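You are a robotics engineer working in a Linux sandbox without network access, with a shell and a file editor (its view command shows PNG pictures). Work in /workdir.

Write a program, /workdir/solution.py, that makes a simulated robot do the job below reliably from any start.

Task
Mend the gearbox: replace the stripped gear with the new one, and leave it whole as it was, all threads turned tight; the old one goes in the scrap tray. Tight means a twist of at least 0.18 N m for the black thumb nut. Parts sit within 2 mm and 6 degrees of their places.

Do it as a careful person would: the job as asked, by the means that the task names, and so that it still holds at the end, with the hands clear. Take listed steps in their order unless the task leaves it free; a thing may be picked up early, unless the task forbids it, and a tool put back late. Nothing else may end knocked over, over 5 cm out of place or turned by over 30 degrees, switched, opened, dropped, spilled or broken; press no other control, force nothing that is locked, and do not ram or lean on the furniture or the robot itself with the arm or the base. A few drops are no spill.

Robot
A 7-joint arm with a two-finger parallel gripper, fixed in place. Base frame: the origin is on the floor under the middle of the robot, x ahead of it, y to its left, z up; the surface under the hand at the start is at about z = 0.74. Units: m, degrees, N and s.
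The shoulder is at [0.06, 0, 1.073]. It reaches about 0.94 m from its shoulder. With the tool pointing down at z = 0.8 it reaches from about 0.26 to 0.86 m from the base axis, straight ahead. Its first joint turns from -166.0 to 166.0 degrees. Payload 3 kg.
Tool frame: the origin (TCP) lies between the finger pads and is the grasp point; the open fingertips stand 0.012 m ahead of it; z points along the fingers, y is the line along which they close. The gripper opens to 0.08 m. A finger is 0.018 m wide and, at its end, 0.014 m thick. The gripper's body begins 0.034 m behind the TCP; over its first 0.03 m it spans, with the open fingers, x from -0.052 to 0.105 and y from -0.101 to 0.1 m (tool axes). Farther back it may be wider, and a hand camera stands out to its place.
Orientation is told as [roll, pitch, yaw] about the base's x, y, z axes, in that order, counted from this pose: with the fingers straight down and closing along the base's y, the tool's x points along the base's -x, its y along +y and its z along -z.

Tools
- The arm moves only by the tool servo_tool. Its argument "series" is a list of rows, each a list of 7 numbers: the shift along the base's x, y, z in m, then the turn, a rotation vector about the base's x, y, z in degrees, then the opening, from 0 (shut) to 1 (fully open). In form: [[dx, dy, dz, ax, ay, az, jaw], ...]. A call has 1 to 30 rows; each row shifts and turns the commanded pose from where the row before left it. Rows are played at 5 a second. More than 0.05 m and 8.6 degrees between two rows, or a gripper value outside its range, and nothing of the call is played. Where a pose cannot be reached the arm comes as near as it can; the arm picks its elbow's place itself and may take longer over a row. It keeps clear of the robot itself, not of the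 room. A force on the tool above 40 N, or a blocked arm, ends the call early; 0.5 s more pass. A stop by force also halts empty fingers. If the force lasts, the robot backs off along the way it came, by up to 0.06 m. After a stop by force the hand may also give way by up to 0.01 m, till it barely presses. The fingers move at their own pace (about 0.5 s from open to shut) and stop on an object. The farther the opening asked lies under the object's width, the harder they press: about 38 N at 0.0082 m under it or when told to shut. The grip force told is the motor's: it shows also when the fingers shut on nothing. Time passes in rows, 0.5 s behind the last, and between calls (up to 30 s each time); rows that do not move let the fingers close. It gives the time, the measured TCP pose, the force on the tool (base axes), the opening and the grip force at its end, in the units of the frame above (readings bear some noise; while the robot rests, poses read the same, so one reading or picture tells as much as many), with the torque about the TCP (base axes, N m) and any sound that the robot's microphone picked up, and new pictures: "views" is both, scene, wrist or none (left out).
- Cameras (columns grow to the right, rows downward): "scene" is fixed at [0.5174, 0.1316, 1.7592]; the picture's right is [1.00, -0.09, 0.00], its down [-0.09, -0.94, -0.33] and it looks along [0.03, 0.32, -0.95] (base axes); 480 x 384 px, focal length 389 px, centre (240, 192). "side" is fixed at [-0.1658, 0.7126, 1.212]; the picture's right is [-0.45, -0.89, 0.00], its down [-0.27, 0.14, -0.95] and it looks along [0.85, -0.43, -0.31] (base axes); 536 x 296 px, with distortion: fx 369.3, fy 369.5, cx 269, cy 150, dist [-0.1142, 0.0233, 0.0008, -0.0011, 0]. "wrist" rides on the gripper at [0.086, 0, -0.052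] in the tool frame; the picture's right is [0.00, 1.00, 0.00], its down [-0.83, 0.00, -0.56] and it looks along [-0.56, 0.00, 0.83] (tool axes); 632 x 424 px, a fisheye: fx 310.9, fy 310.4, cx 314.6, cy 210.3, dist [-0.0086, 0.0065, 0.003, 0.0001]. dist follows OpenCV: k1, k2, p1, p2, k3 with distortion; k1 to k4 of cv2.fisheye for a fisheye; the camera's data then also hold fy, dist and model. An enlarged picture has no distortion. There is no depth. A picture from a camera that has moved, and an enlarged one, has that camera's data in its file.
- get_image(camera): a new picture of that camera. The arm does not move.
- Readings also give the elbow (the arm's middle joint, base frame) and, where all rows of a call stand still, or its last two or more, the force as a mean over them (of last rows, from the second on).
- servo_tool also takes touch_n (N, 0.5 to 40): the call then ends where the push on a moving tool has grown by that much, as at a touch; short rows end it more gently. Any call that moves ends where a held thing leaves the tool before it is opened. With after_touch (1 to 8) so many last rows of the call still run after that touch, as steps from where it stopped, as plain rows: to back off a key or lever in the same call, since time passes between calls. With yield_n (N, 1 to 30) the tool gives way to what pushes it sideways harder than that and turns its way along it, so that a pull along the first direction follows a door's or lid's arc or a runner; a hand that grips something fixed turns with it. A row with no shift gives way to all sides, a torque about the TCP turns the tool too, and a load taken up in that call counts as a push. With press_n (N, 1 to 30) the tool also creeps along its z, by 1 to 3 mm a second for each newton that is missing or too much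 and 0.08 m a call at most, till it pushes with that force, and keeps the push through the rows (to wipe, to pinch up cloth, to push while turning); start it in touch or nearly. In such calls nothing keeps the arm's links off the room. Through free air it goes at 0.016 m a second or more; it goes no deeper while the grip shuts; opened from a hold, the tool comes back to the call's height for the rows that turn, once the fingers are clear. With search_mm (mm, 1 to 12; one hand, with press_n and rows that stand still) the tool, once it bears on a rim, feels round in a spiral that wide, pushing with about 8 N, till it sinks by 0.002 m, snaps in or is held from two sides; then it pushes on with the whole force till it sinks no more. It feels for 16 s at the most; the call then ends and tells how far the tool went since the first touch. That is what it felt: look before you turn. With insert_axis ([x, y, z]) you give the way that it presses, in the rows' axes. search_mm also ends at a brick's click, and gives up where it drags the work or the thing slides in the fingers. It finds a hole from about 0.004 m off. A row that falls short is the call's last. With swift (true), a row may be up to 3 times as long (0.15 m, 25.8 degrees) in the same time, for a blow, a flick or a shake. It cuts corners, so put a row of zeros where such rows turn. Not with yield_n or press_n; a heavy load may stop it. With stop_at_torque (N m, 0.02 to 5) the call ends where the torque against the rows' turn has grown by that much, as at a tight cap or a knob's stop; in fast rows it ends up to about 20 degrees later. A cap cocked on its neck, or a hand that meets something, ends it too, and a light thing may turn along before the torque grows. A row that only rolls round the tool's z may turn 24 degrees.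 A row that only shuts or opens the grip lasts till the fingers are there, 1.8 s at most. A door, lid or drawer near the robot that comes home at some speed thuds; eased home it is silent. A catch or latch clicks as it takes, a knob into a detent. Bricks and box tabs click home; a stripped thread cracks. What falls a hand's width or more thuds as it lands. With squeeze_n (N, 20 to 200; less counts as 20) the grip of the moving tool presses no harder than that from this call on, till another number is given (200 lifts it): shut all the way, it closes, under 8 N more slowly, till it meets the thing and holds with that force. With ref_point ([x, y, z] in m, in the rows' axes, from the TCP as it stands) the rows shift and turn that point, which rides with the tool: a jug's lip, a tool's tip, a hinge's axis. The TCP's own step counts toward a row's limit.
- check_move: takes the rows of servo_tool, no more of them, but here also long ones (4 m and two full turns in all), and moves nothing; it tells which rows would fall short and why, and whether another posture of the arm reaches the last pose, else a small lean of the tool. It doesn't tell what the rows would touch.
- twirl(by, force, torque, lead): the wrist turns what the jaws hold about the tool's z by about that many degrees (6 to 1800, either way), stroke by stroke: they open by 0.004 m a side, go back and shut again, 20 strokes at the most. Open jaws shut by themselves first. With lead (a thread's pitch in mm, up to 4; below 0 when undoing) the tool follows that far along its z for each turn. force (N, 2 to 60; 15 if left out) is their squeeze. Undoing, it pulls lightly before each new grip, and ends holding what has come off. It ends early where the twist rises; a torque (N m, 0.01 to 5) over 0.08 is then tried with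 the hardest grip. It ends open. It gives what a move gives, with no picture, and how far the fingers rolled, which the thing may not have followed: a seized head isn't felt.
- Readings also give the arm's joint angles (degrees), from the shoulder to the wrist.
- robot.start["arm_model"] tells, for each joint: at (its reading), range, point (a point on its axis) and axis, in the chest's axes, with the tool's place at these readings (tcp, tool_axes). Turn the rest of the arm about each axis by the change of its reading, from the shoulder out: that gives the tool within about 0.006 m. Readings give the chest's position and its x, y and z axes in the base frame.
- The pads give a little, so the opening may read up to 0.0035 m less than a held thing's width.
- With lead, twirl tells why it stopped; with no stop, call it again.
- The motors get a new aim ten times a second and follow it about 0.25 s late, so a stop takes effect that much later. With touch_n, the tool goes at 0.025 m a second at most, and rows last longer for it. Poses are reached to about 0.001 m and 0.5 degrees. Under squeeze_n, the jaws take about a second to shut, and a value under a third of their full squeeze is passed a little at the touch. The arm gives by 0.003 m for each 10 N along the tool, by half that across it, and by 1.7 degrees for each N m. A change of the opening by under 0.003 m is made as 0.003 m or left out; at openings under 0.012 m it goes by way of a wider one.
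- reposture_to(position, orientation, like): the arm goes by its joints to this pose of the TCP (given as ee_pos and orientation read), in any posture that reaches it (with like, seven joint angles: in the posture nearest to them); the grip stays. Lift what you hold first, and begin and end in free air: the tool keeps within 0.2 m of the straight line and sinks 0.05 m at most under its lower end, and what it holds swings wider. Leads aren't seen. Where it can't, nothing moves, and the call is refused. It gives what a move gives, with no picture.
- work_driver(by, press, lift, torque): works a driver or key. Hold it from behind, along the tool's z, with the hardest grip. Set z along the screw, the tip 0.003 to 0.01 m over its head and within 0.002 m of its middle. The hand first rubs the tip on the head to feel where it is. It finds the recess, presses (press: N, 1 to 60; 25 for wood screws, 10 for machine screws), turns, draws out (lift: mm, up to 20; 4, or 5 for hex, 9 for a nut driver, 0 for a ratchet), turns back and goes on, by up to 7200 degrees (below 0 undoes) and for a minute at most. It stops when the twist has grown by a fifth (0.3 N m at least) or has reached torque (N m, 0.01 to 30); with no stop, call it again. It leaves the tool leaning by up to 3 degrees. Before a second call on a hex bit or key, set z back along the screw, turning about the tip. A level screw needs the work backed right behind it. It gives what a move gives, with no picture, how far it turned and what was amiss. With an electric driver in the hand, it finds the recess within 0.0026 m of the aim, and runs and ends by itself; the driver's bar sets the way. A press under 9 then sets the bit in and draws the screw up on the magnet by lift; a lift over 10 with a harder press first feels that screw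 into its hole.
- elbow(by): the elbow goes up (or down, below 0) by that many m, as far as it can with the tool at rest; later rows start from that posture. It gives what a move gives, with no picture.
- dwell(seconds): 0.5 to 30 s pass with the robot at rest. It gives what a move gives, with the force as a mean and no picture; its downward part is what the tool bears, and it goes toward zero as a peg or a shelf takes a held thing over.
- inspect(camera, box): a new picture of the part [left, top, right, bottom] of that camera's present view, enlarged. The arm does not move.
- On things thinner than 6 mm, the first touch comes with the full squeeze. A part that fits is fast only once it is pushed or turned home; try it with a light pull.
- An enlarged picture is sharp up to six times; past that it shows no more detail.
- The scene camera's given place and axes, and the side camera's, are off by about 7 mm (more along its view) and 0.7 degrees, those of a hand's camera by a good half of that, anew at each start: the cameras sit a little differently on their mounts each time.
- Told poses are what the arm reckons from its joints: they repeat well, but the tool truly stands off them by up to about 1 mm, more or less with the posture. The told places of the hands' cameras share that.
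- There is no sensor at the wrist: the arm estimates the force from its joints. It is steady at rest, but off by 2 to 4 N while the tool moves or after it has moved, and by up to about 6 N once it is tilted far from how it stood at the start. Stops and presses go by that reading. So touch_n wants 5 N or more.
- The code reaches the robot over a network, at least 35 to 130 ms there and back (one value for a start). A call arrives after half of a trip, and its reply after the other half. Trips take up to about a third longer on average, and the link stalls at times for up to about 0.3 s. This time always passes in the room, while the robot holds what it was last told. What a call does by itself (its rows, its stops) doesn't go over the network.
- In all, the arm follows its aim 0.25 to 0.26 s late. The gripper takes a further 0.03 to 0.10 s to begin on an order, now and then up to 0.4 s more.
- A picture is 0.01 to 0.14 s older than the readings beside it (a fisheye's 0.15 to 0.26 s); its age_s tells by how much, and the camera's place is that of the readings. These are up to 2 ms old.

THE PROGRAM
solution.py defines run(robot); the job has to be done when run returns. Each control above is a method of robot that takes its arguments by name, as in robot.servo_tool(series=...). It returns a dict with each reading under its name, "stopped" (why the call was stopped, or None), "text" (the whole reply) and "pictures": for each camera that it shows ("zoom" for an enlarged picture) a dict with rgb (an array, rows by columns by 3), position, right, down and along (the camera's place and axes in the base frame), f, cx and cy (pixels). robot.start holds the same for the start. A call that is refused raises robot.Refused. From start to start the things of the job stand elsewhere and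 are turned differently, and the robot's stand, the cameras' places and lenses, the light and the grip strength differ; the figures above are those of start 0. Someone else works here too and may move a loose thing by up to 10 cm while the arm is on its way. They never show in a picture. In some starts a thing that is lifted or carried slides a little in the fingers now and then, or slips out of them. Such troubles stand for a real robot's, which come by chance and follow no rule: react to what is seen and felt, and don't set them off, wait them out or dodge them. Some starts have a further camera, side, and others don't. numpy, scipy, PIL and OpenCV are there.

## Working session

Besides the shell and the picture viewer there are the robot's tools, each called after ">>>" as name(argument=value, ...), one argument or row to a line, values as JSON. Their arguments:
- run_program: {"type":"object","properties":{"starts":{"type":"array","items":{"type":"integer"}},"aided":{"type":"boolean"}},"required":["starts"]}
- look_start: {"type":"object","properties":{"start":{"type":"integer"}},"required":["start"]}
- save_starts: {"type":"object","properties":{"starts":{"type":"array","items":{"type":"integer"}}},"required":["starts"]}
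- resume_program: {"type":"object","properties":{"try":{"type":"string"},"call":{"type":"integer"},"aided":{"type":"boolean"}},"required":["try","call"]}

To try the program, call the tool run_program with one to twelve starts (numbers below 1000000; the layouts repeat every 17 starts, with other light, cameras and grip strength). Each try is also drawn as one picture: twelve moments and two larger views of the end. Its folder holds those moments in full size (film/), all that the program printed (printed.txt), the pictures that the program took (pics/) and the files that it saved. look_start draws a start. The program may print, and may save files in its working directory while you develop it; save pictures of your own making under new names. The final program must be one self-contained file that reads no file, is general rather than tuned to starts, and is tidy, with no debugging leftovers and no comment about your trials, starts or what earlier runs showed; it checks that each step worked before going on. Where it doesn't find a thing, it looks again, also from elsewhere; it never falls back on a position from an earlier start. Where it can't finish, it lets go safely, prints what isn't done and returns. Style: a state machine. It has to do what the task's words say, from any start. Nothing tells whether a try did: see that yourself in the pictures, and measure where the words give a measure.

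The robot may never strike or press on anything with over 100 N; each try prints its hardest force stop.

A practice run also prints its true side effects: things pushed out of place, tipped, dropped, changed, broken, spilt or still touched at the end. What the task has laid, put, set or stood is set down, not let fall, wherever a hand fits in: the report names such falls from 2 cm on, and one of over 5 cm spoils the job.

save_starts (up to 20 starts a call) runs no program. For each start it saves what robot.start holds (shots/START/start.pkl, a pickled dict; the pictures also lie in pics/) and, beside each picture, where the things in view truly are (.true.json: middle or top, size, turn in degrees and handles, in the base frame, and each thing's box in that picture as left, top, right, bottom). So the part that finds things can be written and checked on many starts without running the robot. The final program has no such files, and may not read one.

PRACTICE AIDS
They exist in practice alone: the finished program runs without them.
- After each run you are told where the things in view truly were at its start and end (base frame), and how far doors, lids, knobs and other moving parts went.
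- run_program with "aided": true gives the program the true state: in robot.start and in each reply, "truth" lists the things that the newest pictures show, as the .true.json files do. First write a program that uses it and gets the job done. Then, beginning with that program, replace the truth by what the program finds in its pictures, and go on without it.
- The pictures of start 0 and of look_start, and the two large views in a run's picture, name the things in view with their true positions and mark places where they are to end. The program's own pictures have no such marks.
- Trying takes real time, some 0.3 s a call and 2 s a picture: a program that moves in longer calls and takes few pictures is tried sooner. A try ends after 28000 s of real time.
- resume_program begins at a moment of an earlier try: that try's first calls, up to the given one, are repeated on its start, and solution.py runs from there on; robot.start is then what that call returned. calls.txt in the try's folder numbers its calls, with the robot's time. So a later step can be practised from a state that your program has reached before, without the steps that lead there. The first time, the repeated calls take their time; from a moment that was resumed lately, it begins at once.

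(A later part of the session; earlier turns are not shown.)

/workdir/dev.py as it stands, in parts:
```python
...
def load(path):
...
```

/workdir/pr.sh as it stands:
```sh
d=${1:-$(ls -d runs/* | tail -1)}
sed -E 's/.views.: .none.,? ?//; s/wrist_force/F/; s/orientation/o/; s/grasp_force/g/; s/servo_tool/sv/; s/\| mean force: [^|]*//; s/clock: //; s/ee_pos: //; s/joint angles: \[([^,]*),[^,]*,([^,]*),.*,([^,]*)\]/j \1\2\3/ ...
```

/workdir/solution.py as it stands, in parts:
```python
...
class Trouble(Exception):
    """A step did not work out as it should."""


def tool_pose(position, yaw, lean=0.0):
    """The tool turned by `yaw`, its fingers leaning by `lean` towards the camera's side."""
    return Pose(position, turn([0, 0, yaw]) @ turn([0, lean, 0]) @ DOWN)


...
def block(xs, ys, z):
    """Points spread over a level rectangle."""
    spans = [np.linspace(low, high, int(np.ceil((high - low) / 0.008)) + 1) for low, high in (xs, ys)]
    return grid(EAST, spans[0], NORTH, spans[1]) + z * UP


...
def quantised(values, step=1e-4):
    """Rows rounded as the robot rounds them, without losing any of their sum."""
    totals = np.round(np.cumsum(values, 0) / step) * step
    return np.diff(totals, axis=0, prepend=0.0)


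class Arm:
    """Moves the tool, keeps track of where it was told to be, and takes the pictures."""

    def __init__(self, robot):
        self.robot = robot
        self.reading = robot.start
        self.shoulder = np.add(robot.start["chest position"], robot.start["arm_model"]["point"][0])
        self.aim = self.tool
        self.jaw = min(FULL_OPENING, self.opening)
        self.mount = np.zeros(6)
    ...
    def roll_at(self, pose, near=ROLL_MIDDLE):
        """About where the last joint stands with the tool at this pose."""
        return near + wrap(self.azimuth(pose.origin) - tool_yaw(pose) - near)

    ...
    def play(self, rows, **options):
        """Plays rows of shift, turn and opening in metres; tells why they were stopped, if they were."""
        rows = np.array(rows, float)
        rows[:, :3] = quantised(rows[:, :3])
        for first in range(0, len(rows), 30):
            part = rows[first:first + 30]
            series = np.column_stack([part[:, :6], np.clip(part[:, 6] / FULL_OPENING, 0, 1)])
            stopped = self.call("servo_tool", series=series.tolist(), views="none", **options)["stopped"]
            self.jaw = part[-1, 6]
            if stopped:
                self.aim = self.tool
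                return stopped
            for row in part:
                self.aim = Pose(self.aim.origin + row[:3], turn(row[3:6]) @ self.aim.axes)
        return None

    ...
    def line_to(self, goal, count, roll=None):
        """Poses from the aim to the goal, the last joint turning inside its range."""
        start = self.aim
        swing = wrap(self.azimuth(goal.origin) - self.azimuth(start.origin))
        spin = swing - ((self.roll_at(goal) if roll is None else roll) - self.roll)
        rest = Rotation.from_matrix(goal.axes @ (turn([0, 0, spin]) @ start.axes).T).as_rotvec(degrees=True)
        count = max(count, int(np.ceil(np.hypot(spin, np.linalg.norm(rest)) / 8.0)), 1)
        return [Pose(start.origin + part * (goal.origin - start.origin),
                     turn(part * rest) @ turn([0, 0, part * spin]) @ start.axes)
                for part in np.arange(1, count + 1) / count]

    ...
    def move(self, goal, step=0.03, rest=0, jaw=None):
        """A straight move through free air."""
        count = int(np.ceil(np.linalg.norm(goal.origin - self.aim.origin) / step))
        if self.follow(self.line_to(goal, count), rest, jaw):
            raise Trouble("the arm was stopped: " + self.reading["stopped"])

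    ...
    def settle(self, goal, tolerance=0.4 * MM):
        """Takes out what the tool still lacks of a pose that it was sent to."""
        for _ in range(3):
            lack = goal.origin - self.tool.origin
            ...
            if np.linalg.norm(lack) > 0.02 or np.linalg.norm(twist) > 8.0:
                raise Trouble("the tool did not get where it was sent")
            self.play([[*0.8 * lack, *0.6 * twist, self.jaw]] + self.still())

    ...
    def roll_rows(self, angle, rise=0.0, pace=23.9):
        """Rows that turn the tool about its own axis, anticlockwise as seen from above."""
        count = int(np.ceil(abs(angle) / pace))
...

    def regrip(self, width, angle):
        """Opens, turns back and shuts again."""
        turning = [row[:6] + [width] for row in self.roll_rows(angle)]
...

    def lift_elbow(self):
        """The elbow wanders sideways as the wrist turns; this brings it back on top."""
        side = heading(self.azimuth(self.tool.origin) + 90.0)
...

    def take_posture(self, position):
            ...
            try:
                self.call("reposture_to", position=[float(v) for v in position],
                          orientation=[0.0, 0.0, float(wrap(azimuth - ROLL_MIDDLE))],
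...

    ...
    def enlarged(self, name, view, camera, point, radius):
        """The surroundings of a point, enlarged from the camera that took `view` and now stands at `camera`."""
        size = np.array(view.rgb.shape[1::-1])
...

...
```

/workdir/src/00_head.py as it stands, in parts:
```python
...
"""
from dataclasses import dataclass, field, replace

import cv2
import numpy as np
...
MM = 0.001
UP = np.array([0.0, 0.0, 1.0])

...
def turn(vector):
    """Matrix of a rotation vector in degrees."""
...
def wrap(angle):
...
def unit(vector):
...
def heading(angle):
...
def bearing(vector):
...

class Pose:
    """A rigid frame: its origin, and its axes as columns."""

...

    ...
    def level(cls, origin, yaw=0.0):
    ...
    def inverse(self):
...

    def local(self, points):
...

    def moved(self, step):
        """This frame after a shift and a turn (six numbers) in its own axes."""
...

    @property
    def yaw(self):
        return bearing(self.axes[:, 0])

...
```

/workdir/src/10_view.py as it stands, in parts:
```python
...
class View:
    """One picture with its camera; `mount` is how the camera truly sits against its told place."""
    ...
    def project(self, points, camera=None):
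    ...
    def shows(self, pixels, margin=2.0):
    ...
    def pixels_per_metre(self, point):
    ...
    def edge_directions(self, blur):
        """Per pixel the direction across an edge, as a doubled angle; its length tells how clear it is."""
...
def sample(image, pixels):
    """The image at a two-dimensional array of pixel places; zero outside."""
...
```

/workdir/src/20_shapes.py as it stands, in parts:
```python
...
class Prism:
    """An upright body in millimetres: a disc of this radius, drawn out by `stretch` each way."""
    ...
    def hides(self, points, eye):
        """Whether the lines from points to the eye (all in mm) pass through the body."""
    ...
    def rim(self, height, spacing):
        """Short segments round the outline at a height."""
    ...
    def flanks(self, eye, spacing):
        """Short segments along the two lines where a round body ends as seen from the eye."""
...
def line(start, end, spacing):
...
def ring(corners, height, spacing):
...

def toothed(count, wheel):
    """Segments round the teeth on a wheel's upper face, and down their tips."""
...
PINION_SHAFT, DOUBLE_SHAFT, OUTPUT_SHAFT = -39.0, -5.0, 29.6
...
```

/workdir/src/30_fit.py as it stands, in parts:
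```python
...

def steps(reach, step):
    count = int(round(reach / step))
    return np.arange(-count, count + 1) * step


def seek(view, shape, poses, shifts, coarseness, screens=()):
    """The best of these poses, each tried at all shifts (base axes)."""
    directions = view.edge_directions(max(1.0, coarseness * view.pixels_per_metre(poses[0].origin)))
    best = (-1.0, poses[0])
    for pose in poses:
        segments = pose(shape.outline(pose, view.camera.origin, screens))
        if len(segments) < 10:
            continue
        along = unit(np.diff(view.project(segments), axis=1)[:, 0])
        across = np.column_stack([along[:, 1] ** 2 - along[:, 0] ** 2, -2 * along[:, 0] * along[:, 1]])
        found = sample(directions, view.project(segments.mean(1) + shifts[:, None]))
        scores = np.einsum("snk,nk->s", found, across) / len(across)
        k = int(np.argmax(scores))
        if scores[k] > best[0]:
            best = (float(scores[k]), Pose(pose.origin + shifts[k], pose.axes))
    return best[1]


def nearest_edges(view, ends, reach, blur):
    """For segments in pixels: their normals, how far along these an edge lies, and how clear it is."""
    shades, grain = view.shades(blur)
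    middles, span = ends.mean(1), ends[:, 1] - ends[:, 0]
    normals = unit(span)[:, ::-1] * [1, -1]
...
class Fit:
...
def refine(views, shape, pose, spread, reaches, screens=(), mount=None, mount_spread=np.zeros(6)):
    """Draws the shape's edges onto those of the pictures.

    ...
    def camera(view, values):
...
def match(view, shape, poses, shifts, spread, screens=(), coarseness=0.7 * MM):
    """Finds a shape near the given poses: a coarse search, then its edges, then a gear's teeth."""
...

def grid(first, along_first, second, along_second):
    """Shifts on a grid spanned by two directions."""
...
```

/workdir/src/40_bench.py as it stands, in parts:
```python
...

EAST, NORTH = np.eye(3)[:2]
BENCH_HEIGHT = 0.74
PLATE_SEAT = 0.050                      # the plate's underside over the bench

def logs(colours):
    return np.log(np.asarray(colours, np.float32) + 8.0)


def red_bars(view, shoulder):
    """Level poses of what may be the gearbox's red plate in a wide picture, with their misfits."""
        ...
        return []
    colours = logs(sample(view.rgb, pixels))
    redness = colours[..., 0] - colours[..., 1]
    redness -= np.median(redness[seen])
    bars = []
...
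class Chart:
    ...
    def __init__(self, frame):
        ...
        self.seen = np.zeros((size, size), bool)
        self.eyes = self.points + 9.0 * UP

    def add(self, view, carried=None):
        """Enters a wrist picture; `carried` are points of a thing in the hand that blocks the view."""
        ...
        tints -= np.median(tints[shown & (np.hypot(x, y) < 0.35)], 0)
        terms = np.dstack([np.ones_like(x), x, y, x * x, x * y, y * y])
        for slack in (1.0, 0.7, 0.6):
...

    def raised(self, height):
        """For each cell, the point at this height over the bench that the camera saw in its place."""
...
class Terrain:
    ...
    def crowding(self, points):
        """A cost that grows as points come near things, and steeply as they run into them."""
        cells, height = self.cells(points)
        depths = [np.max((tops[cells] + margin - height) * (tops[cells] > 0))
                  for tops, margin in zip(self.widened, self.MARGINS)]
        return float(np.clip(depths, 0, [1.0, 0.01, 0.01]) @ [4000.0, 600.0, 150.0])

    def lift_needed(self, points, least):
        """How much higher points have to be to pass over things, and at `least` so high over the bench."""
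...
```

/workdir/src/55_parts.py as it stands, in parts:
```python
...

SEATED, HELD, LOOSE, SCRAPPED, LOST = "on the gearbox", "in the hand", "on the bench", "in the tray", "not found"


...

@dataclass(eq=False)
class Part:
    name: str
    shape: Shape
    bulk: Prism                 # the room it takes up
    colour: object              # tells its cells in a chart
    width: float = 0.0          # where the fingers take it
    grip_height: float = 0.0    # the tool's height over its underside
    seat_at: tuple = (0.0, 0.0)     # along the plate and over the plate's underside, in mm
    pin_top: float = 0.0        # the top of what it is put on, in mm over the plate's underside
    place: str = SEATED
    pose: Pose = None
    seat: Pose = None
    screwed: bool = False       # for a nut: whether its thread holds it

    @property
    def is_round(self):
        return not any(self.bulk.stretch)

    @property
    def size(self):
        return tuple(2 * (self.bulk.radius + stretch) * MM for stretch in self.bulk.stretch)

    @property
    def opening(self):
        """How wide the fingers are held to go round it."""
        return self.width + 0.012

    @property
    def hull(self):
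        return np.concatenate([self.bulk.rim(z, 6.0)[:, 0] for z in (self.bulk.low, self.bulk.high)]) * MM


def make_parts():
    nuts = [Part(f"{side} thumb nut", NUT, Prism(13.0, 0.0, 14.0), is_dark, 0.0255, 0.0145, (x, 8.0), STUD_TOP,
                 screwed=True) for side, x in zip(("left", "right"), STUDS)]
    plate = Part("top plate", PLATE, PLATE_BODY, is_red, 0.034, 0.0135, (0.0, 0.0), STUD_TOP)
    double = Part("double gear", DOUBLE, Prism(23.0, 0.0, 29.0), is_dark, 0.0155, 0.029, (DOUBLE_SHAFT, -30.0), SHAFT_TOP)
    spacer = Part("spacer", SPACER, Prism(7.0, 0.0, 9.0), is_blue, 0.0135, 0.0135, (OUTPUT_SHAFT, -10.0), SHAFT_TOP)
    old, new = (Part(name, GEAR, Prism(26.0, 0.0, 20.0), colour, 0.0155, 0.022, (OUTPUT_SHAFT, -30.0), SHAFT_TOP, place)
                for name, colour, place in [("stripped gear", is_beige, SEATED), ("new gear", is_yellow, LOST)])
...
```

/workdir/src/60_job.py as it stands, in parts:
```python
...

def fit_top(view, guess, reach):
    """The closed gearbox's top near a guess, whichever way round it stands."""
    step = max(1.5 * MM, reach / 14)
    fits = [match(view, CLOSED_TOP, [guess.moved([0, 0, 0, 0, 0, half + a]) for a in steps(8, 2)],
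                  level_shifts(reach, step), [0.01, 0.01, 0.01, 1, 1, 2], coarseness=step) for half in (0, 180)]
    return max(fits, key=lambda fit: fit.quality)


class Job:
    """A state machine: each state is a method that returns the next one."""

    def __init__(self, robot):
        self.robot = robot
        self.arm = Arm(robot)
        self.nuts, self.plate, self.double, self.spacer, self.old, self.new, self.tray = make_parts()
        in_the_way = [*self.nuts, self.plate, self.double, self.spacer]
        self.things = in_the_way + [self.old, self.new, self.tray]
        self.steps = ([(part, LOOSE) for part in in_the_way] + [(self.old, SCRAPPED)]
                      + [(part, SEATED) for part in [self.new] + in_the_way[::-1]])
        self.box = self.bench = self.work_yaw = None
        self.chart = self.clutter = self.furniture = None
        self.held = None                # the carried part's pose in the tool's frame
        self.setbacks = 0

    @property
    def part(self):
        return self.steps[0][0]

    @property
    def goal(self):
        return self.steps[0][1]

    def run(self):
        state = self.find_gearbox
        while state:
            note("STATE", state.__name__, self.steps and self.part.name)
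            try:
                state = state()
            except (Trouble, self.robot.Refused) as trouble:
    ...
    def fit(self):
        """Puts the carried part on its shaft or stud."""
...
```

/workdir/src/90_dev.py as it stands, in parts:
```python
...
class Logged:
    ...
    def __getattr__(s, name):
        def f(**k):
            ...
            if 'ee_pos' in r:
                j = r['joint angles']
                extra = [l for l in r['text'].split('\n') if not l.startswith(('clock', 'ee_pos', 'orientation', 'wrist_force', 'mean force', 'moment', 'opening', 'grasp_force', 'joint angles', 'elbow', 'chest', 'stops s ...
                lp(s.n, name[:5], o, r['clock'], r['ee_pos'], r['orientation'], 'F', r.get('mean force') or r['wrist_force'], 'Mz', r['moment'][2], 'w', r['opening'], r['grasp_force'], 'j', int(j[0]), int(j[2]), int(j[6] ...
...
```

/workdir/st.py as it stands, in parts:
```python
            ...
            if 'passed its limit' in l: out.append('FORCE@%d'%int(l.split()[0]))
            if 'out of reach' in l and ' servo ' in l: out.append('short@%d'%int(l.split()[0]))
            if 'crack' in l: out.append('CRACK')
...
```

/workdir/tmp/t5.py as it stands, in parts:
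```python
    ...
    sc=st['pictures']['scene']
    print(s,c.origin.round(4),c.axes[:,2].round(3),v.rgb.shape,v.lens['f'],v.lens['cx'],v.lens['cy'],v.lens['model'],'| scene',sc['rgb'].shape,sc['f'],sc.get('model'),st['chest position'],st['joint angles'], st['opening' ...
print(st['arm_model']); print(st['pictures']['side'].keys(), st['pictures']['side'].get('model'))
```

View /workdir/tmp/m.png

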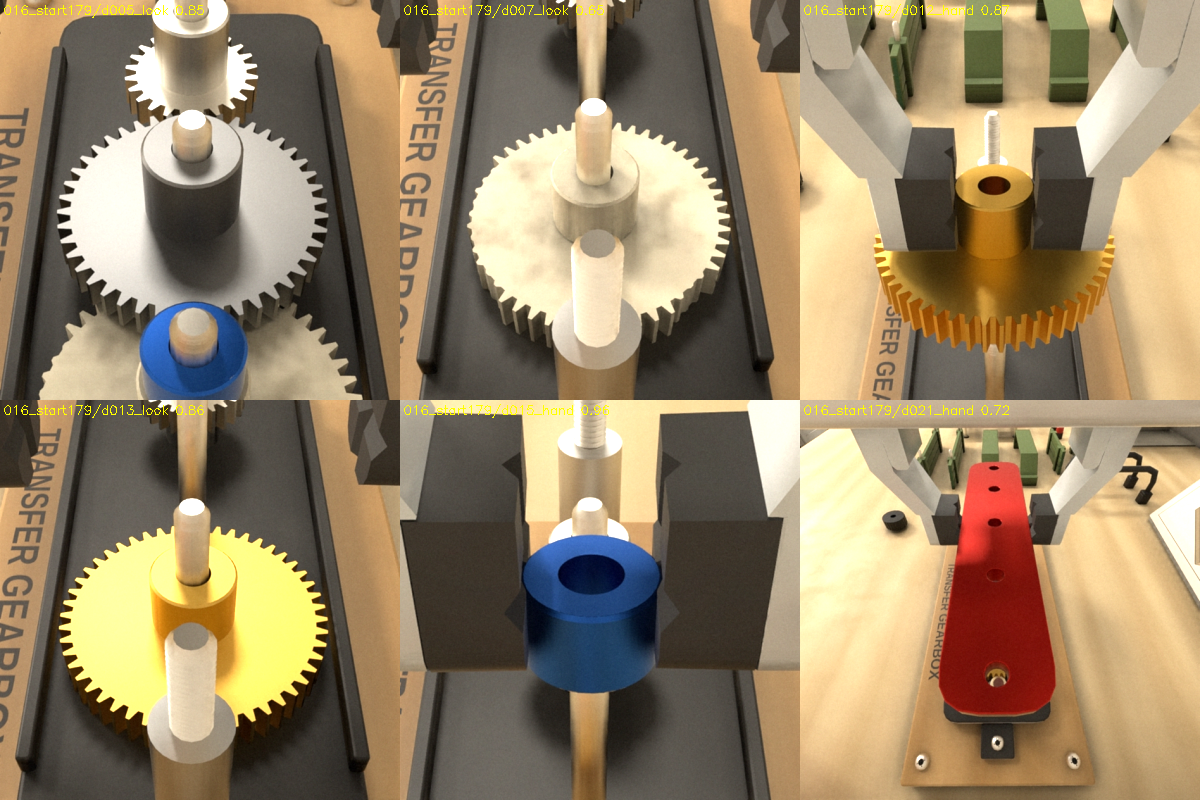

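```bash
cd /workdir && mkdir -p old && cp -r src old/src_016 && python3 - <<'E'
p='src/00_head.py'; s=open(p).read()
s=s.replace("from dataclasses import dataclass, field, replace\n","from dataclasses import dataclass, field, replace\nfrom itertools import permutations, product\n")
s=s.replace("UP = np.array([0.0, 0.0, 1.0])","EAST, NORTH, UP = np.eye(3)")
s=s.replace('''class Pose:''','''def steps(reach, step):
    """Evenly spaced numbers that reach equally far below and above zero."""
    count = int(round(reach / step))
    return np.arange(-count, count + 1) * step


def grid(first, along_first, second, along_second):
    """Shifts on a grid spanned by two directions."""
    return (np.multiply.outer(along_first, first)[:, None] + np.multiply.outer(along_second, second)).reshape(-1, 3)


def level_shifts(reach, step):
    return grid(EAST, steps(reach, step), NORTH, steps(reach, step))


def length_along(corners):
    return np.append(0.0, np.cumsum(np.linalg.norm(np.diff(corners, axis=0), axis=1) + 1e-9))


def spread_along(corners, count):
    """Evenly spaced points on the line through the corners, the last of them at its end."""
    lengths = length_along(corners)
    wanted = np.linspace(0.0, lengths[-1], count + 1)[1:]
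    return np.column_stack([np.interp(wanted, lengths, values) for values in np.transpose(corners)])


class Pose:''')
s=s.replace('''    @property
    def yaw(self):''','''    def shifted(self, vector):
        return Pose(self.origin + vector, self.axes)

    def twist_to(self, other):
        """The rotation vector that turns this frame into the other."""
        return Rotation.from_matrix(other.axes @ self.axes.T).as_rotvec(degrees=True)

    @property
    def yaw(self):''')
open(p,'w').write(s)

p='src/20_shapes.py'; s=open(p).read()
a=s.index('def toothed(')
s=s[:a]+'''def toothed(count, wheel, face):
    """Segments round the teeth on one face of a wheel, and down their tips."""
    angles = (np.arange(count)[:, None] + [-0.36, -0.12, 0.12, 0.36]).ravel() * 2 * np.pi / count
    radii = wheel.radius + np.tile([0.0, 2.25, 2.25, 0.0], count)
    corners = radii[:, None] * np.column_stack([np.cos(angles), np.sin(angles)])
    tips = [line(np.append(tip, wheel.low), np.append(tip, wheel.high), 3.0) for tip in corners[radii > wheel.radius]]
    return np.concatenate([ring(corners, face, 5.0)] + tips)


class Shape:
    """The edges of a thing, in millimetres from the middle of its underside."""

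    def __init__(self, bodies, holes=(), spacing=1.0, edgeless=()):
        self.bodies, self.solids, self.spacing = list(bodies), [*bodies, *edgeless], spacing
        rims = [body.rim(z, spacing) for body in bodies for z in (body.low, body.high)]
        self.edges = np.concatenate(rims + [hole.rim(hole.high, spacing / 2) for hole in holes])
        self.height = max(body.high for body in self.solids) * MM
        self.smooth = self

    def edges_facing(self, eye):
        return np.concatenate([self.edges] + [body.flanks(eye, self.spacing) for body in self.bodies])

    def outline(self, pose, eye, screens=()):
        """The segments seen from the eye, in the thing's frame (m); screens are (pose, prism) in the way."""
        own_eye = pose.local(eye) / MM
        segments = self.edges_facing(own_eye)
        middles = segments.mean(1)
        hidden = np.any([body.hides(middles, own_eye) for body in self.solids], 0)
        for frame, body in screens:
            hidden |= body.hides(frame.local(pose(middles * MM)) / MM, frame.local(eye) / MM)
        return segments[~hidden] * MM


class Gear(Shape):
    """A hub on a toothed wheel; `hub` has the hub's edges alone, `smooth` takes the wheels for plain discs."""

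    def __init__(self, hub, wheel, teeth, pinions=()):
        holes = [bore(hub.high + 0.1), bore(-0.1)]
        super().__init__([hub], holes, edgeless=[wheel, *pinions])
        self.teeth, self.wheel = teeth, wheel
        self.faces = [toothed(teeth, wheel, face) for face in (wheel.low, wheel.high)]
        self.hub = Shape([hub], holes, edgeless=[wheel, *pinions])
        self.smooth = Shape([hub] + [replace(disc, radius=disc.radius + 1.4) for disc in (wheel, *pinions)], holes, 1.5)

    def edges_facing(self, eye):
        return np.concatenate([super().edges_facing(eye), self.faces[int(eye[2] > self.wheel.low)]])


def bore(height, x=0.0, radius=3.3):
    return Prism(radius, 0.0, height, x)


# Places along the gearbox's plate, from its middle.
STUDS = (-68.0, 68.0)
SHAFTS = PINION_SHAFT, DOUBLE_SHAFT, OUTPUT_SHAFT = -39.0, -5.0, 29.6

PLATE_BODY = Prism(12.0, 0.0, 8.0, stretch=(66.0, 5.0))
SHAFT_HOLES = [bore(8.0, x, 3.6) for x in SHAFTS]
PLATE = Shape([PLATE_BODY], SHAFT_HOLES + [bore(8.0, x, 3.6) for x in STUDS], spacing=2.0)
CLOSED_TOP = Shape([PLATE_BODY] + [Prism(12.6, 11.0, 22.0, x) for x in STUDS],
                   SHAFT_HOLES + [bore(22.0, x) for x in STUDS], spacing=2.0)
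NUT = Shape([Prism(12.6, 3.0, 14.0), Prism(7.0, 0.0, 3.0)], [bore(14.0), bore(-0.1)])
SPACER = Shape([Prism(6.8, 0.0, 8.8)], [bore(z, radius=3.15) for z in (8.9, -0.1)], spacing=0.7)
GEAR = Gear(Prism(7.9, 8.0, 19.9), Prism(23.75, 0.0, 8.0), 50)
DOUBLE = Gear(Prism(7.9, 15.0, 28.9), Prism(20.75, 9.0, 15.0), 44, [Prism(8.5, 0.0, 9.0)])
TRAY_BODY = Prism(6.0, 0.0, 22.0, stretch=(45.5, 40.5))
TRAY = Shape([], [TRAY_BODY], spacing=6.0, edgeless=[TRAY_BODY])
TRAY_FLOOR = replace(TRAY_BODY, high=4.0)
TRAY_WALLS = ([Prism(2.0, 0.0, 22.0, x=x, stretch=(0.0, 44.5)) for x in (-49.5, 49.5)]
              + [Prism(2.0, 0.0, 22.0, y=y, stretch=(49.5, 0.0)) for y in (-44.5, 44.5)])

# What stays on the gearbox all along, from the middle of its plate's underside.
SHAFT_TOP, STUD_TOP = 6.0, 18.0
BOARD, BASE = Prism(1.0, -50.0, -38.0, stretch=(105.0, 48.0)), Prism(8.0, -38.0, -30.0, stretch=(84.0, 24.0))
LIPS = [Prism(2.0, -30.0, -25.0, y=y, stretch=(70.0, 0.0)) for y in (-30.0, 30.0)]
UPRIGHTS = ([Prism(3.0, -30.0, SHAFT_TOP, x) for x in SHAFTS] + [Prism(3.0, 0.0, STUD_TOP, x) for x in STUDS]
            + [Prism(6.0, -30.0, 0.0, x) for x in STUDS]
            + [Prism(8.0, -30.0, -1.0, PINION_SHAFT), Prism(12.0, -22.0, -14.0, PINION_SHAFT)])
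SUPERSTRUCTURE = [replace(BASE, high=-22.0), Prism(17.0, -22.0, 8.0, stretch=(64.0, 0.0)),
                  *(Prism(13.0, 8.0, 22.0, x) for x in STUDS)]
'''
open(p,'w').write(s)

p='src/30_fit.py'; s=open(p).read()
a=s.index('def steps('); b=s.index('def seek(')
s=s[:a]+'''def edge_headings(view, segments):
    """The directions across segments in a picture, as doubled angles."""
    along = unit(np.diff(view.project(segments), axis=1)[:, 0])
    return np.column_stack([along[:, 1] ** 2 - along[:, 0] ** 2, -2 * along[:, 0] * along[:, 1]])


'''+s[b:]
s=s.replace('''        along = unit(np.diff(view.project(segments), axis=1)[:, 0])
        across = np.column_stack([along[:, 1] ** 2 - along[:, 0] ** 2, -2 * along[:, 0] * along[:, 1]])
        found = sample(directions, view.project(segments.mean(1) + shifts[:, None]))
        scores = np.einsum("snk,nk->s", found, across) / len(across)
''','''        found = sample(directions, view.project(segments.mean(1) + shifts[:, None]))
        scores = np.einsum("snk,nk->s", found, edge_headings(view, segments)) / len(segments)
''').replace("Pose(pose.origin + shifts[k], pose.axes))","pose.shifted(shifts[k]))")
a=s.index('def grid(')
s=s[:a]+'''def fit_top(view, guess, reach):
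    """The closed gearbox's top near a guess, whichever way round it stands."""
    step = max(1.5 * MM, reach / 14)
    fits = [match(view, CLOSED_TOP, [guess.moved([0, 0, 0, 0, 0, half + a]) for a in steps(8, 2)],
                  level_shifts(reach, step), [0.01, 0.01, 0.01, 1, 1, 2], coarseness=step) for half in (0, 180)]
    return max(fits, key=lambda fit: fit.quality)


class Volume:
    """What several views show along the lines through a block of space, for trying a shape all over it."""

    def __init__(self, views, masks, low, high, cell):
        self.views, self.low, self.cell = views, low, cell
        size = np.ceil((high - low) / cell).astype(int)[::-1] + 1
        self.points = low + cell * np.moveaxis(np.indices(size)[::-1], 0, -1)
        self.edges, self.colour = [], np.zeros(size, np.float32)
        for view, mask in zip(views, masks):
            pixels = view.project(self.points).reshape(-1, size[2], 2)
            directions = view.edge_directions(max(1.0, cell * view.pixels_per_metre((low + high) / 2)))
            self.edges.append([sample(directions[..., k].copy(), pixels).reshape(size) for k in (0, 1)])
            self.colour += sample(mask, pixels).reshape(size) / len(views)

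    def windows(self, points, counts):
        for corner in np.round((points - self.low) / self.cell).astype(int):
            yield tuple(slice(first, first + count) for first, count in zip(corner[::-1], counts[::-1]))

    def best_shift(self, shape, core, pose, first, last):
        """The shift between two corners at which the shape's edges and its core's colour fit best, and how well."""
        counts = ((last - first) / self.cell).astype(int)
        score = 0.25 * np.mean([self.colour[window] for window in self.windows(pose(core) + first, counts)], 0)
        for view, (cosine, sine) in zip(self.views, self.edges):
            segments = pose(shape.outline(pose, view.camera.origin))[::int(np.ceil(self.cell / MM / shape.spacing))]
            weights = edge_headings(view, segments) / len(segments) / len(self.views)
            for window, (a, b) in zip(self.windows(segments.mean(1) + first, counts), weights.tolist()):
                score += a * cosine[window] + b * sine[window]
        index = np.unravel_index(np.argmax(score), score.shape)
        return first + self.cell * np.array(index[::-1]), float(score[index])
'''
open(p,'w').write(s)

p='src/40_bench.py'; s=open(p).read()
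s=s.replace("EAST, NORTH = np.eye(3)[:2]\n","")
s=s.replace('''def red_bars(''','''def tints_of(colours):
    """Redness, yellowness and brightness."""
    red, green, blue = np.moveaxis(logs(colours), -1, 0)
    return np.dstack([red - green, green - blue, green])


def red_bars(''')
s=s.replace('''    colours = logs(sample(view.rgb, pixels))
    redness = colours[..., 0] - colours[..., 1]
''','''    redness = tints_of(sample(view.rgb, pixels))[..., 0]
''')
s=s.replace('''def logs(colours):
    return np.log(np.asarray(colours, np.float32) + 8.0)


''','').replace("np.moveaxis(logs(colours), -1, 0)","np.moveaxis(np.log(np.asarray(colours, np.float32) + 8.0), -1, 0)")
a=s.index('    def add(self'); b=s.index('        terms = np.dstack')
s=s[:a]+'''    def add(self, view):
        """Enters a wrist picture."""
        pixels, rays = view.project(self.points), view.camera.local(self.points)
        shown = view.shows(pixels) & (unit(rays)[..., 2] > 0.45) & (rays[..., 1] < 0.2 * rays[..., 2])
        tints = tints_of(cv2.GaussianBlur(sample(cv2.GaussianBlur(view.rgb, (0, 0), 0.8), pixels), (0, 0), 0.7))
        x, y, _ = np.moveaxis(self.points - view.camera.origin, -1, 0)
        self.wood = np.median(tints[shown & (np.hypot(x, y) < 0.35)], 0)
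        tints -= self.wood
'''+s[b:]
s=s.replace('''        self.eyes = self.points + 9.0 * UP
''','''        self.eyes = self.points + 9.0 * UP
        self.wood = np.zeros(3)
''')
s=s.replace('''    def raised(self, height):''','''    def mask(self, view, colour):
        """Where another picture of the same camera shows a colour."""
        tints = tints_of(cv2.GaussianBlur(view.rgb, (0, 0), 2.0)) - self.wood
        return colour(*np.moveaxis(tints, -1, 0)).astype(np.float32)

    def raised(self, height):''')
s=s.replace('''    def lift_needed(self, points, least):''','''    def tops_near(self, points):
        return self.widened[-1][self.cells(points)[0]]

    def lift_needed(self, points, least):''')
s=s.replace('''        cells, height = self.cells(points)
        return float(np.max(np.maximum(self.widened[-1][cells] + 0.008, least) - height))''','''        return float(np.max(np.maximum(self.tops_near(points) + 0.008, least) + self.frame.origin[2] - points[:, 2]))''')
s=s.replace('''        """A cost that grows as points come near things, and steeply as they run into them."""
        cells, height = self.cells(points)
        depths = [np.max((tops[cells] + margin - height) * (tops[cells] > 0))
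                  for tops, margin in zip(self.widened, self.MARGINS)]
''','''        """A cost that grows as points come near things, and steeply as they run into them or the bench."""
        cells, height = self.cells(points)
        depths = [np.max((tops[cells] + margin - height) * (tops[cells] > 0))
                  for tops, margin in zip(self.widened, self.MARGINS)]
        depths[0] = max(depths[0], 1.0 * MM - height.min())
''')
open(p,'w').write(s)
E
cat > src/50_arm.py <<'E'


# ---------------------------------------------------------------------------------- the arm

DOWN = np.diag([-1.0, 1.0, -1.0])       # the tool's axes with the fingers straight down
FULL_OPENING = 0.08
FINGERTIP = 0.012
WRIST_REACH = 0.705                     # shoulder to wrist, with the elbow still a little bent
ROLL_MIDDLE, ROLL_SWING = -50.0, 135.0  # the used part of the last joint's range
READY_JOINTS = (-10.0, 0.0, 135.0, 0.0, 55.0, ROLL_MIDDLE)      # from the second on: elbow up, tool down


class Trouble(Exception):
    """A step did not work out as it should."""


def tool_pose(position, yaw, lean=0.0):
    """The tool turned by `yaw`, its fingers leaning by `lean` towards the camera's side."""
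    return Pose(position, turn([0, 0, yaw]) @ turn([0, lean, 0]) @ DOWN)


def tool_yaw(pose):
    return bearing(pose.axes[:, 1]) - 90.0


def block(xs, ys, z):
    """Points spread over a level rectangle."""
    spans = [np.linspace(low, high, int(np.ceil((high - low) / 0.008)) + 1) for low, high in (xs, ys)]
    return grid(EAST, spans[0], NORTH, spans[1]) + z * UP


# The sides of the hand that face the work, in the tool's frame.
FINGER = np.concatenate([block((-0.009, 0.009), (0.0, 0.014), z) for z in (FINGERTIP, 0.0)]
                        + [block((-0.01, 0.01), (0.014, 0.027), -0.012)])
HAND_BODY = np.concatenate([
    block((-0.022, 0.022), (-0.103, 0.103), -0.034), block((-0.03, 0.03), (-0.103, 0.103), -0.1),
    block((0.07, 0.108), (-0.015, 0.015), -0.044), block((0.02, 0.07), (-0.008, 0.008), -0.06),
    block((-0.053, -0.028), (-0.035, 0.035), -0.04), block((-0.065, 0.065), (-0.08, 0.08), -0.115)[::3]])
WRIST_UNDERSIDE = block((-0.06, 0.06), (-0.06, 0.06), -0.06)[::3]


def finger_points(opening):
    finger = FINGER + opening / 2 * NORTH
    return np.concatenate([finger, finger * [1, -1, 1]])


def quantised(values, step=1e-4):
    """Rows rounded as the robot rounds them, without losing any of their sum."""
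    totals = np.round(np.cumsum(values, 0) / step) * step
    return np.diff(totals, axis=0, prepend=0.0)


class Arm:
    """Moves the tool, keeps track of where it was told to be, and takes the pictures."""

    def __init__(self, robot):
        self.robot = robot
        self.reading = robot.start
        self.model = robot.start["arm_model"]
        self.chest = Pose(robot.start["chest position"], np.transpose(robot.start["chest axes"]))
        self.shoulder = self.chest(self.model["point"][0])
        self.aim = self.tool
        self.jaw = min(FULL_OPENING, self.opening)
        self.wrist_view = View(robot.start["pictures"]["wrist"])
        self.camera_seat = self.tool.inverse() @ self.wrist_view.told
        self.mount = np.zeros(6)

    # readings and geometry

    @property
    def tool(self):
        axes = Rotation.from_euler("xyz", self.reading["orientation"], degrees=True).as_matrix()
        return Pose(self.reading["ee_pos"], axes @ DOWN)

    @property
    def opening(self):
        return self.reading["opening"]

    @property
    def force(self):
        return np.array(self.reading.get("mean force") or self.reading["wrist_force"], float)

    @property
    def roll(self):
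        return self.roll_at(self.aim, self.reading["joint angles"][6])

    def azimuth(self, position):
        return bearing(np.subtract(position, self.shoulder))

    def distance(self, points):
        return np.linalg.norm((points - self.shoulder)[..., :2], axis=-1)

    def roll_at(self, pose, near=ROLL_MIDDLE):
        """About where the last joint stands with the tool at this pose."""
        return near + wrap(self.azimuth(pose.origin) - tool_yaw(pose) - near)

    def yaws_at(self, point):
        return self.azimuth(point) - ROLL_MIDDLE - steps(ROLL_SWING - 15.0, 15.0)

    def wrist_at(self, pose):
        fingers = pose.axes[:, 2]
        flange = pose.origin - 0.207 * fingers - self.shoulder
        return self.shoulder + flange - 0.088 * unit(flange - (flange @ fingers) * fingers)

    def overreach(self, pose):
        return max(0.0, float(np.linalg.norm(self.wrist_at(pose) - self.shoulder)) - WRIST_REACH)

    def underside(self, pose, opening):
        """Points on the fingers, the hand and the wrist; the last two are kept further from things."""
        return np.concatenate([pose(finger_points(opening)), pose(HAND_BODY) - 0.008 * UP,
                               self.wrist_at(pose) + WRIST_UNDERSIDE])

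    def tool_for(self, joints):
        pose = Pose(self.model["tcp"], np.transpose(self.model["tool_axes"]))
        for k in reversed(range(7)):
            point = np.array(self.model["point"][k])
            axes = turn(unit(np.array(self.model["axis"][k])) * (joints[k] - self.model["at"][k]))
            pose = Pose(point - axes @ point, axes) @ pose
        return self.chest @ pose

    # moving

    def call(self, name, **arguments):
        self.reading = getattr(self.robot, name)(**arguments)
        return self.reading

    def play(self, rows, **options):
        """Plays rows of shift, turn and opening in metres; tells why they were stopped, if they were."""
        rows = np.array(rows, float)
        rows[:, :3] = quantised(rows[:, :3])
        for first in range(0, len(rows), 30):
            part = rows[first:first + 30]
            series = np.column_stack([part[:, :6], np.clip(part[:, 6] / FULL_OPENING, 0, 1)])
            reply = self.call("servo_tool", series=series.tolist(), views="none", **options)
            self.jaw = part[-1, 6]
            if reply["stopped"]:
                self.aim = self.tool
                return reply["stopped"]
            if "out of reach" in reply["text"]:
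                self.aim = self.tool
                raise Trouble("the arm fell short of its aim")
            for row in part:
                self.aim = Pose(self.aim.origin + row[:3], turn(row[3:6]) @ self.aim.axes)
        return None

    def play_freely(self, rows, **options):
        stopped = self.play(rows, **options)
        if stopped:
            raise Trouble(f"the arm was {stopped}")

    def still(self, count=1, jaw=None):
        return [[0, 0, 0, 0, 0, 0, self.jaw if jaw is None else jaw]] * count

    def line_to(self, goal, count):
        """Poses from the aim to the goal, the last joint turning inside its range."""
        start = self.aim
        spin = wrap(self.azimuth(goal.origin) - self.azimuth(start.origin)) - (self.roll_at(goal) - self.roll)
        spun = Pose(axes=turn([0, 0, spin]) @ start.axes)
        rest = spun.axes.T @ spun.twist_to(goal)
        count = max(count, int(np.ceil((abs(spin) + np.linalg.norm(rest)) / 8.0)), 1)
        return [Pose(start.origin + part * (goal.origin - start.origin),
                     turn([0, 0, part * spin]) @ start.axes @ turn(part * rest))
                for part in np.arange(1, count + 1) / count]

    def follow(self, poses, rest=0, jaw=None):
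        jaw = self.jaw if jaw is None else jaw
        rows = [[*(pose.origin - last.origin), *last.twist_to(pose), jaw] for last, pose in zip([self.aim] + poses, poses)]
        self.play_freely(rows + self.still(rest, jaw))

    def move(self, goal, step=0.03, rest=0, jaw=None):
        """A straight move through free air."""
        self.follow(self.line_to(goal, int(np.ceil(np.linalg.norm(goal.origin - self.aim.origin) / step))), rest, jaw)

    def rise(self, height, step=0.01, rest=0, jaw=None):
        count = max(1, int(np.ceil(abs(height) / step)))
        self.follow([self.aim.shifted(height * k / count * UP) for k in range(1, count + 1)], rest, jaw)

    def settle(self, goal, tolerance=0.5 * MM):
        """Takes out what the tool still lacks of a pose that it was sent to."""
        for _ in range(2):
            lack, twist = goal.origin - self.tool.origin, self.tool.twist_to(goal)
            if np.hypot(*lack[:2]) < tolerance and np.linalg.norm(twist) < 0.8:
                break
            if np.linalg.norm(lack) > 0.02 or np.linalg.norm(twist) > 8.0:
                self.aim = self.tool
                raise Trouble("the tool did not get where it was sent")
            self.play_freely([[*0.8 * lack, *0.6 * twist, self.jaw]] + self.still())

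    def feel_down(self, depth, push=6.0):
        """Sinks slowly; tells whether something was touched on the way."""
        count = max(1, int(np.ceil(depth / (2.5 * MM))))
        return bool(self.play([[0, 0, -depth / count, 0, 0, 0, self.jaw]] * count, touch_n=push))

    def open(self, width):
        self.play(self.still(1, width))

    def shut(self, squeeze):
        self.play(self.still(1, 0.0), squeeze_n=squeeze)

    def roll_rows(self, angle, rise=0.0):
        """Rows that turn the tool about its own axis, anticlockwise as seen from above."""
        count = max(1, int(np.ceil(abs(angle) / 23.9)))
        upward = -self.aim.axes[:, 2]
        return [[*upward * rise / count, *upward * angle / count, self.jaw]] * count

    def regrip(self, width, angle):
        """Opens, turns back and shuts again."""
        turning = [row[:6] + [width] for row in self.roll_rows(angle)]
        self.play_freely(self.still(1, width) + turning + self.still(1, width) + self.still(1, 0.0))

    def lift_elbow(self):
        """The elbow wanders sideways as the wrist turns; this brings it back on top."""
        side = heading(self.azimuth(self.tool.origin) + 90.0)
        if abs((self.reading["elbow"] - self.shoulder) @ side) > 0.04:
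            self.call("elbow", by=0.15)

    def take_posture(self, azimuth):
        """Goes to the ready posture, high over the bench; by stages where there is no way in one go."""
        if self.aim.origin[2] < BENCH_HEIGHT + 0.22:
            self.rise(BENCH_HEIGHT + 0.24 - self.aim.origin[2], step=0.03)
        goal, share = np.array([azimuth, *READY_JOINTS]), 1.0
        for _ in range(24):
            joints = share * goal + (1 - share) * np.array(self.reading["joint angles"])
            pose = self.tool_for(joints)
            angles = Rotation.from_matrix(pose.axes @ DOWN).as_euler("xyz", degrees=True)
            try:
                self.call("reposture_to", position=pose.origin.tolist(), orientation=angles.tolist(), like=joints.tolist())
            except self.robot.Refused:
                share /= 2
                continue
            self.aim = self.tool
            if share == 1.0:
                return
            share = 1.0
        raise Trouble("the arm finds no way into its working posture")

    # looking

    def finger_screens(self):
        offset = self.opening / MM / 2
        return [(self.tool, Prism(1.0, low, high, y=side * (offset + out + 7), stretch=(8.5, 6.0)))
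                for side in (-1, 1) for low, high, out in [(-7.0, 12.5, 0), (-34.0, -7.0, 9)]]

    def view(self, name, picture):
        return View(picture, self.mount if name == "wrist" else np.zeros(6))

    def picture(self, name):
        return self.view(name, self.robot.get_image(camera=name)["pictures"][name])

    def enlarged(self, name, view, camera, point, radius):
        """The surroundings of a point, enlarged from the camera that took `view` and now stands at `camera`."""
        size = np.array(view.rgb.shape[1::-1])
        half = view.lens["f"] * np.arctan2(radius, np.linalg.norm(point - camera.origin))
        half = int(np.clip(half, size[0] / 12 + 1, size[1] / 2))
        u, v = (int(c) for c in np.clip(view.project(point, camera), half, size - half))
        reply = self.robot.inspect(camera=name, box=[u - half, v - half, u + half, v + half])
        return self.view(name, reply["pictures"]["zoom"])

    def close_up(self, point, radius):
        return self.enlarged("wrist", self.wrist_view, (self.tool @ self.camera_seat).moved(self.mount), point, radius)
E
python3 - <<'E'
p='/workdir/src/55_parts.py'; s=open(p).read()
s=s.replace('''SEATED, HELD, LOOSE, SCRAPPED, LOST = "on the gearbox", "in the hand", "on the bench", "in the tray", "not found"
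''','''SEATED, HELD, LOOSE, SCRAPPED = "on the gearbox", "in the hand", "on the bench", "in the tray"
ASTRAY, LOST = "lying astray", "not found"
PITCH, THREAD_LENGTH = 1.0 * MM, 6.0 * MM
''')
a=s.index('@dataclass(eq=False)')
s=s[:a]+'''@dataclass(eq=False)
class Part:
    name: str
    shape: Shape
    bulk: Prism                     # the room it takes up
    colour: object                  # tells its tints from others
    width: float = 0.0              # where the fingers take it
    grip_height: float = 0.0        # the tool's height over its underside
    seat_at: tuple = (0.0, 0.0)     # along the plate and over the plate's underside, in mm
    pin_top: float = 0.0            # the top of what it is put on, in mm over the plate's underside
    place: str = SEATED
    pose: Pose = None
    seat: Pose = None
    unscrewed: float = 0.0          # for a nut: how far its thread is undone, as a length
    tight: bool = True

    @property
    def is_round(self):
        return not any(self.bulk.stretch)

    @property
    def size(self):
        return tuple(2 * (self.bulk.radius + stretch) * MM for stretch in self.bulk.stretch)

    @property
    def centre(self):
        return self.shape.height / 2 * UP

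    @property
    def middle(self):
        return self.pose(self.centre)

    @property
    def hull(self):
        solids = self.shape.smooth.solids
        return np.concatenate([body.rim(z, 5.0)[:, 0] for body in solids for z in (body.low, body.high)]) * MM

    @property
    def core(self):
        """Points well inside the part."""
        body = max(self.shape.solids, key=lambda solid: solid.radius)
        return replace(body, radius=0.65 * body.radius).rim((body.low + body.high) / 2, 12.0)[:, 0] * MM

    @property
    def bodies(self):
        """Upright bodies, as (pose, prism), that take up the room of the part as it lies."""
        if self.shape is TRAY:
            return [(self.pose, body) for body in [TRAY_FLOOR, *TRAY_WALLS]]
        if self.pose.tilt < 8.0:
            return [(self.pose, body) for body in self.shape.smooth.solids]
        heights = (self.pose(self.hull)[:, 2] - self.middle[2]) / MM
        return [(Pose.level(self.middle, self.pose.yaw), replace(self.bulk, low=heights.min(), high=heights.max()))]

    def toppled(self, pose):
        """How far from upright the part is at a pose; some parts stand as well on their heads."""
        return min(pose.tilt, 180.0 - pose.tilt) if self.shape in (SPACER, PLATE) else pose.tilt

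    def ways_to_lie(self, yaw):
        """Poses on a level floor, with the middle over the origin."""
        if self.is_round:
            tilts = np.arange(0.0, 91.0 if self.shape is SPACER else 181.0, 15.0)
            turns = [turn(tilt * heading(side)) for tilt in tilts
                     for side in np.linspace(0, 360, max(1, round(24 * np.sin(np.radians(tilt)))), endpoint=False)]
        else:
            turns = [turn([0, 0, yaw + half + skew]) @ turn([0, slope, 0]) @ turn([roll, 0, 0])
                     for half, skew, slope, roll in product((0, 180), steps(10, 2.5), steps(28, 7), steps(40, 20))]
        return [Pose([*-(axes @ self.centre)[:2], -(self.hull @ axes[2]).min()], axes) for axes in turns]


def make_parts():
    nuts = [Part(f"{side} thumb nut", NUT, Prism(13.0, 0.0, 14.0), is_dark, 0.0255, 0.0145, (x, 8.0), STUD_TOP)
            for side, x in zip(("left", "right"), STUDS)]
    plate = Part("top plate", PLATE, PLATE_BODY, is_red, 0.034, 0.0135, (0.0, 0.0), STUD_TOP)
    double = Part("double gear", DOUBLE, Prism(23.0, 0.0, 29.0), is_dark, 0.0155, 0.029, (DOUBLE_SHAFT, -30.0), SHAFT_TOP)
    spacer = Part("spacer", SPACER, Prism(7.0, 0.0, 9.0), is_blue, 0.0135, 0.0135, (OUTPUT_SHAFT, -10.0), SHAFT_TOP)
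    old, new = (Part(name, GEAR, Prism(26.0, 0.0, 20.0), colour, 0.0155, 0.022, (OUTPUT_SHAFT, -30.0), SHAFT_TOP, place)
                for name, colour, place in [("stripped gear", is_beige, SEATED), ("new gear", is_yellow, LOST)])
    tray = Part("scrap tray", TRAY, TRAY_BODY, is_orange, place=LOST)
    return nuts, plate, double, spacer, old, new, tray
'''
open(p,'w').write(s)
E
cat > tmp/t22.py <<'E'
import sys; sys.path.insert(0,'/workdir')
import glob
for _f in sorted(glob.glob('/workdir/src/[0-5]*.py')): exec(compile(open(_f).read(),_f,'exec'))
import pickle
np.set_printoptions(suppress=True,precision=3)
class R: pass
S={n:pickle.load(open('/workdir/shots/%d/start.pkl'%n,'rb')) for n in (3,174,200,213,14,8)}
for n,s in S.items():
    r=R(); r.start=s; a=Arm(r)
    err=[(np.linalg.norm(a.tool_for(o['joint angles']).origin-o['ee_pos'])/MM, np.linalg.norm(a.tool_for(o['joint angles']).twist_to(Pose(axes=DOWN)))) for o in S.values()]
    j=np.array(s['joint angles']); g=np.array([85 if n in(3,174,14) else -10,*READY_JOINTS])
    P=[a.tool_for(j+t*(g-j)) for t in np.linspace(0,1,9)]
    print(n,np.max(err,0),'z',np.array([p.origin[2] for p in P]),'r',np.array([a.distance(p.origin) for p in P]),'lean',np.round([180-p.tilt for p in P]))
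E
python3 tmp/t22.py
```

```text
3 [0.828 0.16 ] z [1.036 0.957 0.902 0.873 0.869 0.888 0.926 0.979 1.039] r [0.511 0.487 0.46  0.44  0.432 0.438 0.451 0.466 0.476] lean [ 0. 12. 20. 26. 28. 26. 20. 12.  0.]
174 [0.645 0.167] z [1.063 1.087 1.103 1.111 1.109 1.1   1.085 1.064 1.039] r [0.439 0.44  0.442 0.445 0.449 0.456 0.463 0.47  0.476] lean [0. 3. 4. 6. 6. 6. 4. 3. 0.]
200 [0.562 0.188] z [1.088 1.082 1.075 1.069 1.063 1.057 1.051 1.045 1.039] r [0.513 0.509 0.505 0.5   0.496 0.491 0.486 0.481 0.476] lean [0. 0. 0. 0. 0. 0. 0. 0. 0.]
213 [0.603 0.173] z [1.071 1.072 1.072 1.07  1.066 1.061 1.055 1.047 1.039] r [0.394 0.404 0.414 0.424 0.434 0.445 0.455 0.466 0.476] lean [0. 1. 1. 2. 2. 2. 1. 1. 0.]
14 [0.653 0.175] z [1.053 1.055 1.055 1.055 1.054 1.051 1.048 1.044 1.039] r [0.493 0.491 0.489 0.487 0.485 0.483 0.481 0.478 0.476] lean [0. 0. 1. 1. 1. 1. 1. 0. 0.]
8 [0.494 0.192] z [1.091 1.091 1.089 1.085 1.079 1.072 1.063 1.052 1.039] r [0.319 0.338 0.357 0.377 0.397 0.417 0.437 0.457 0.476] lean [0. 0. 1. 1. 1. 1. 1. 0. 0.]
```

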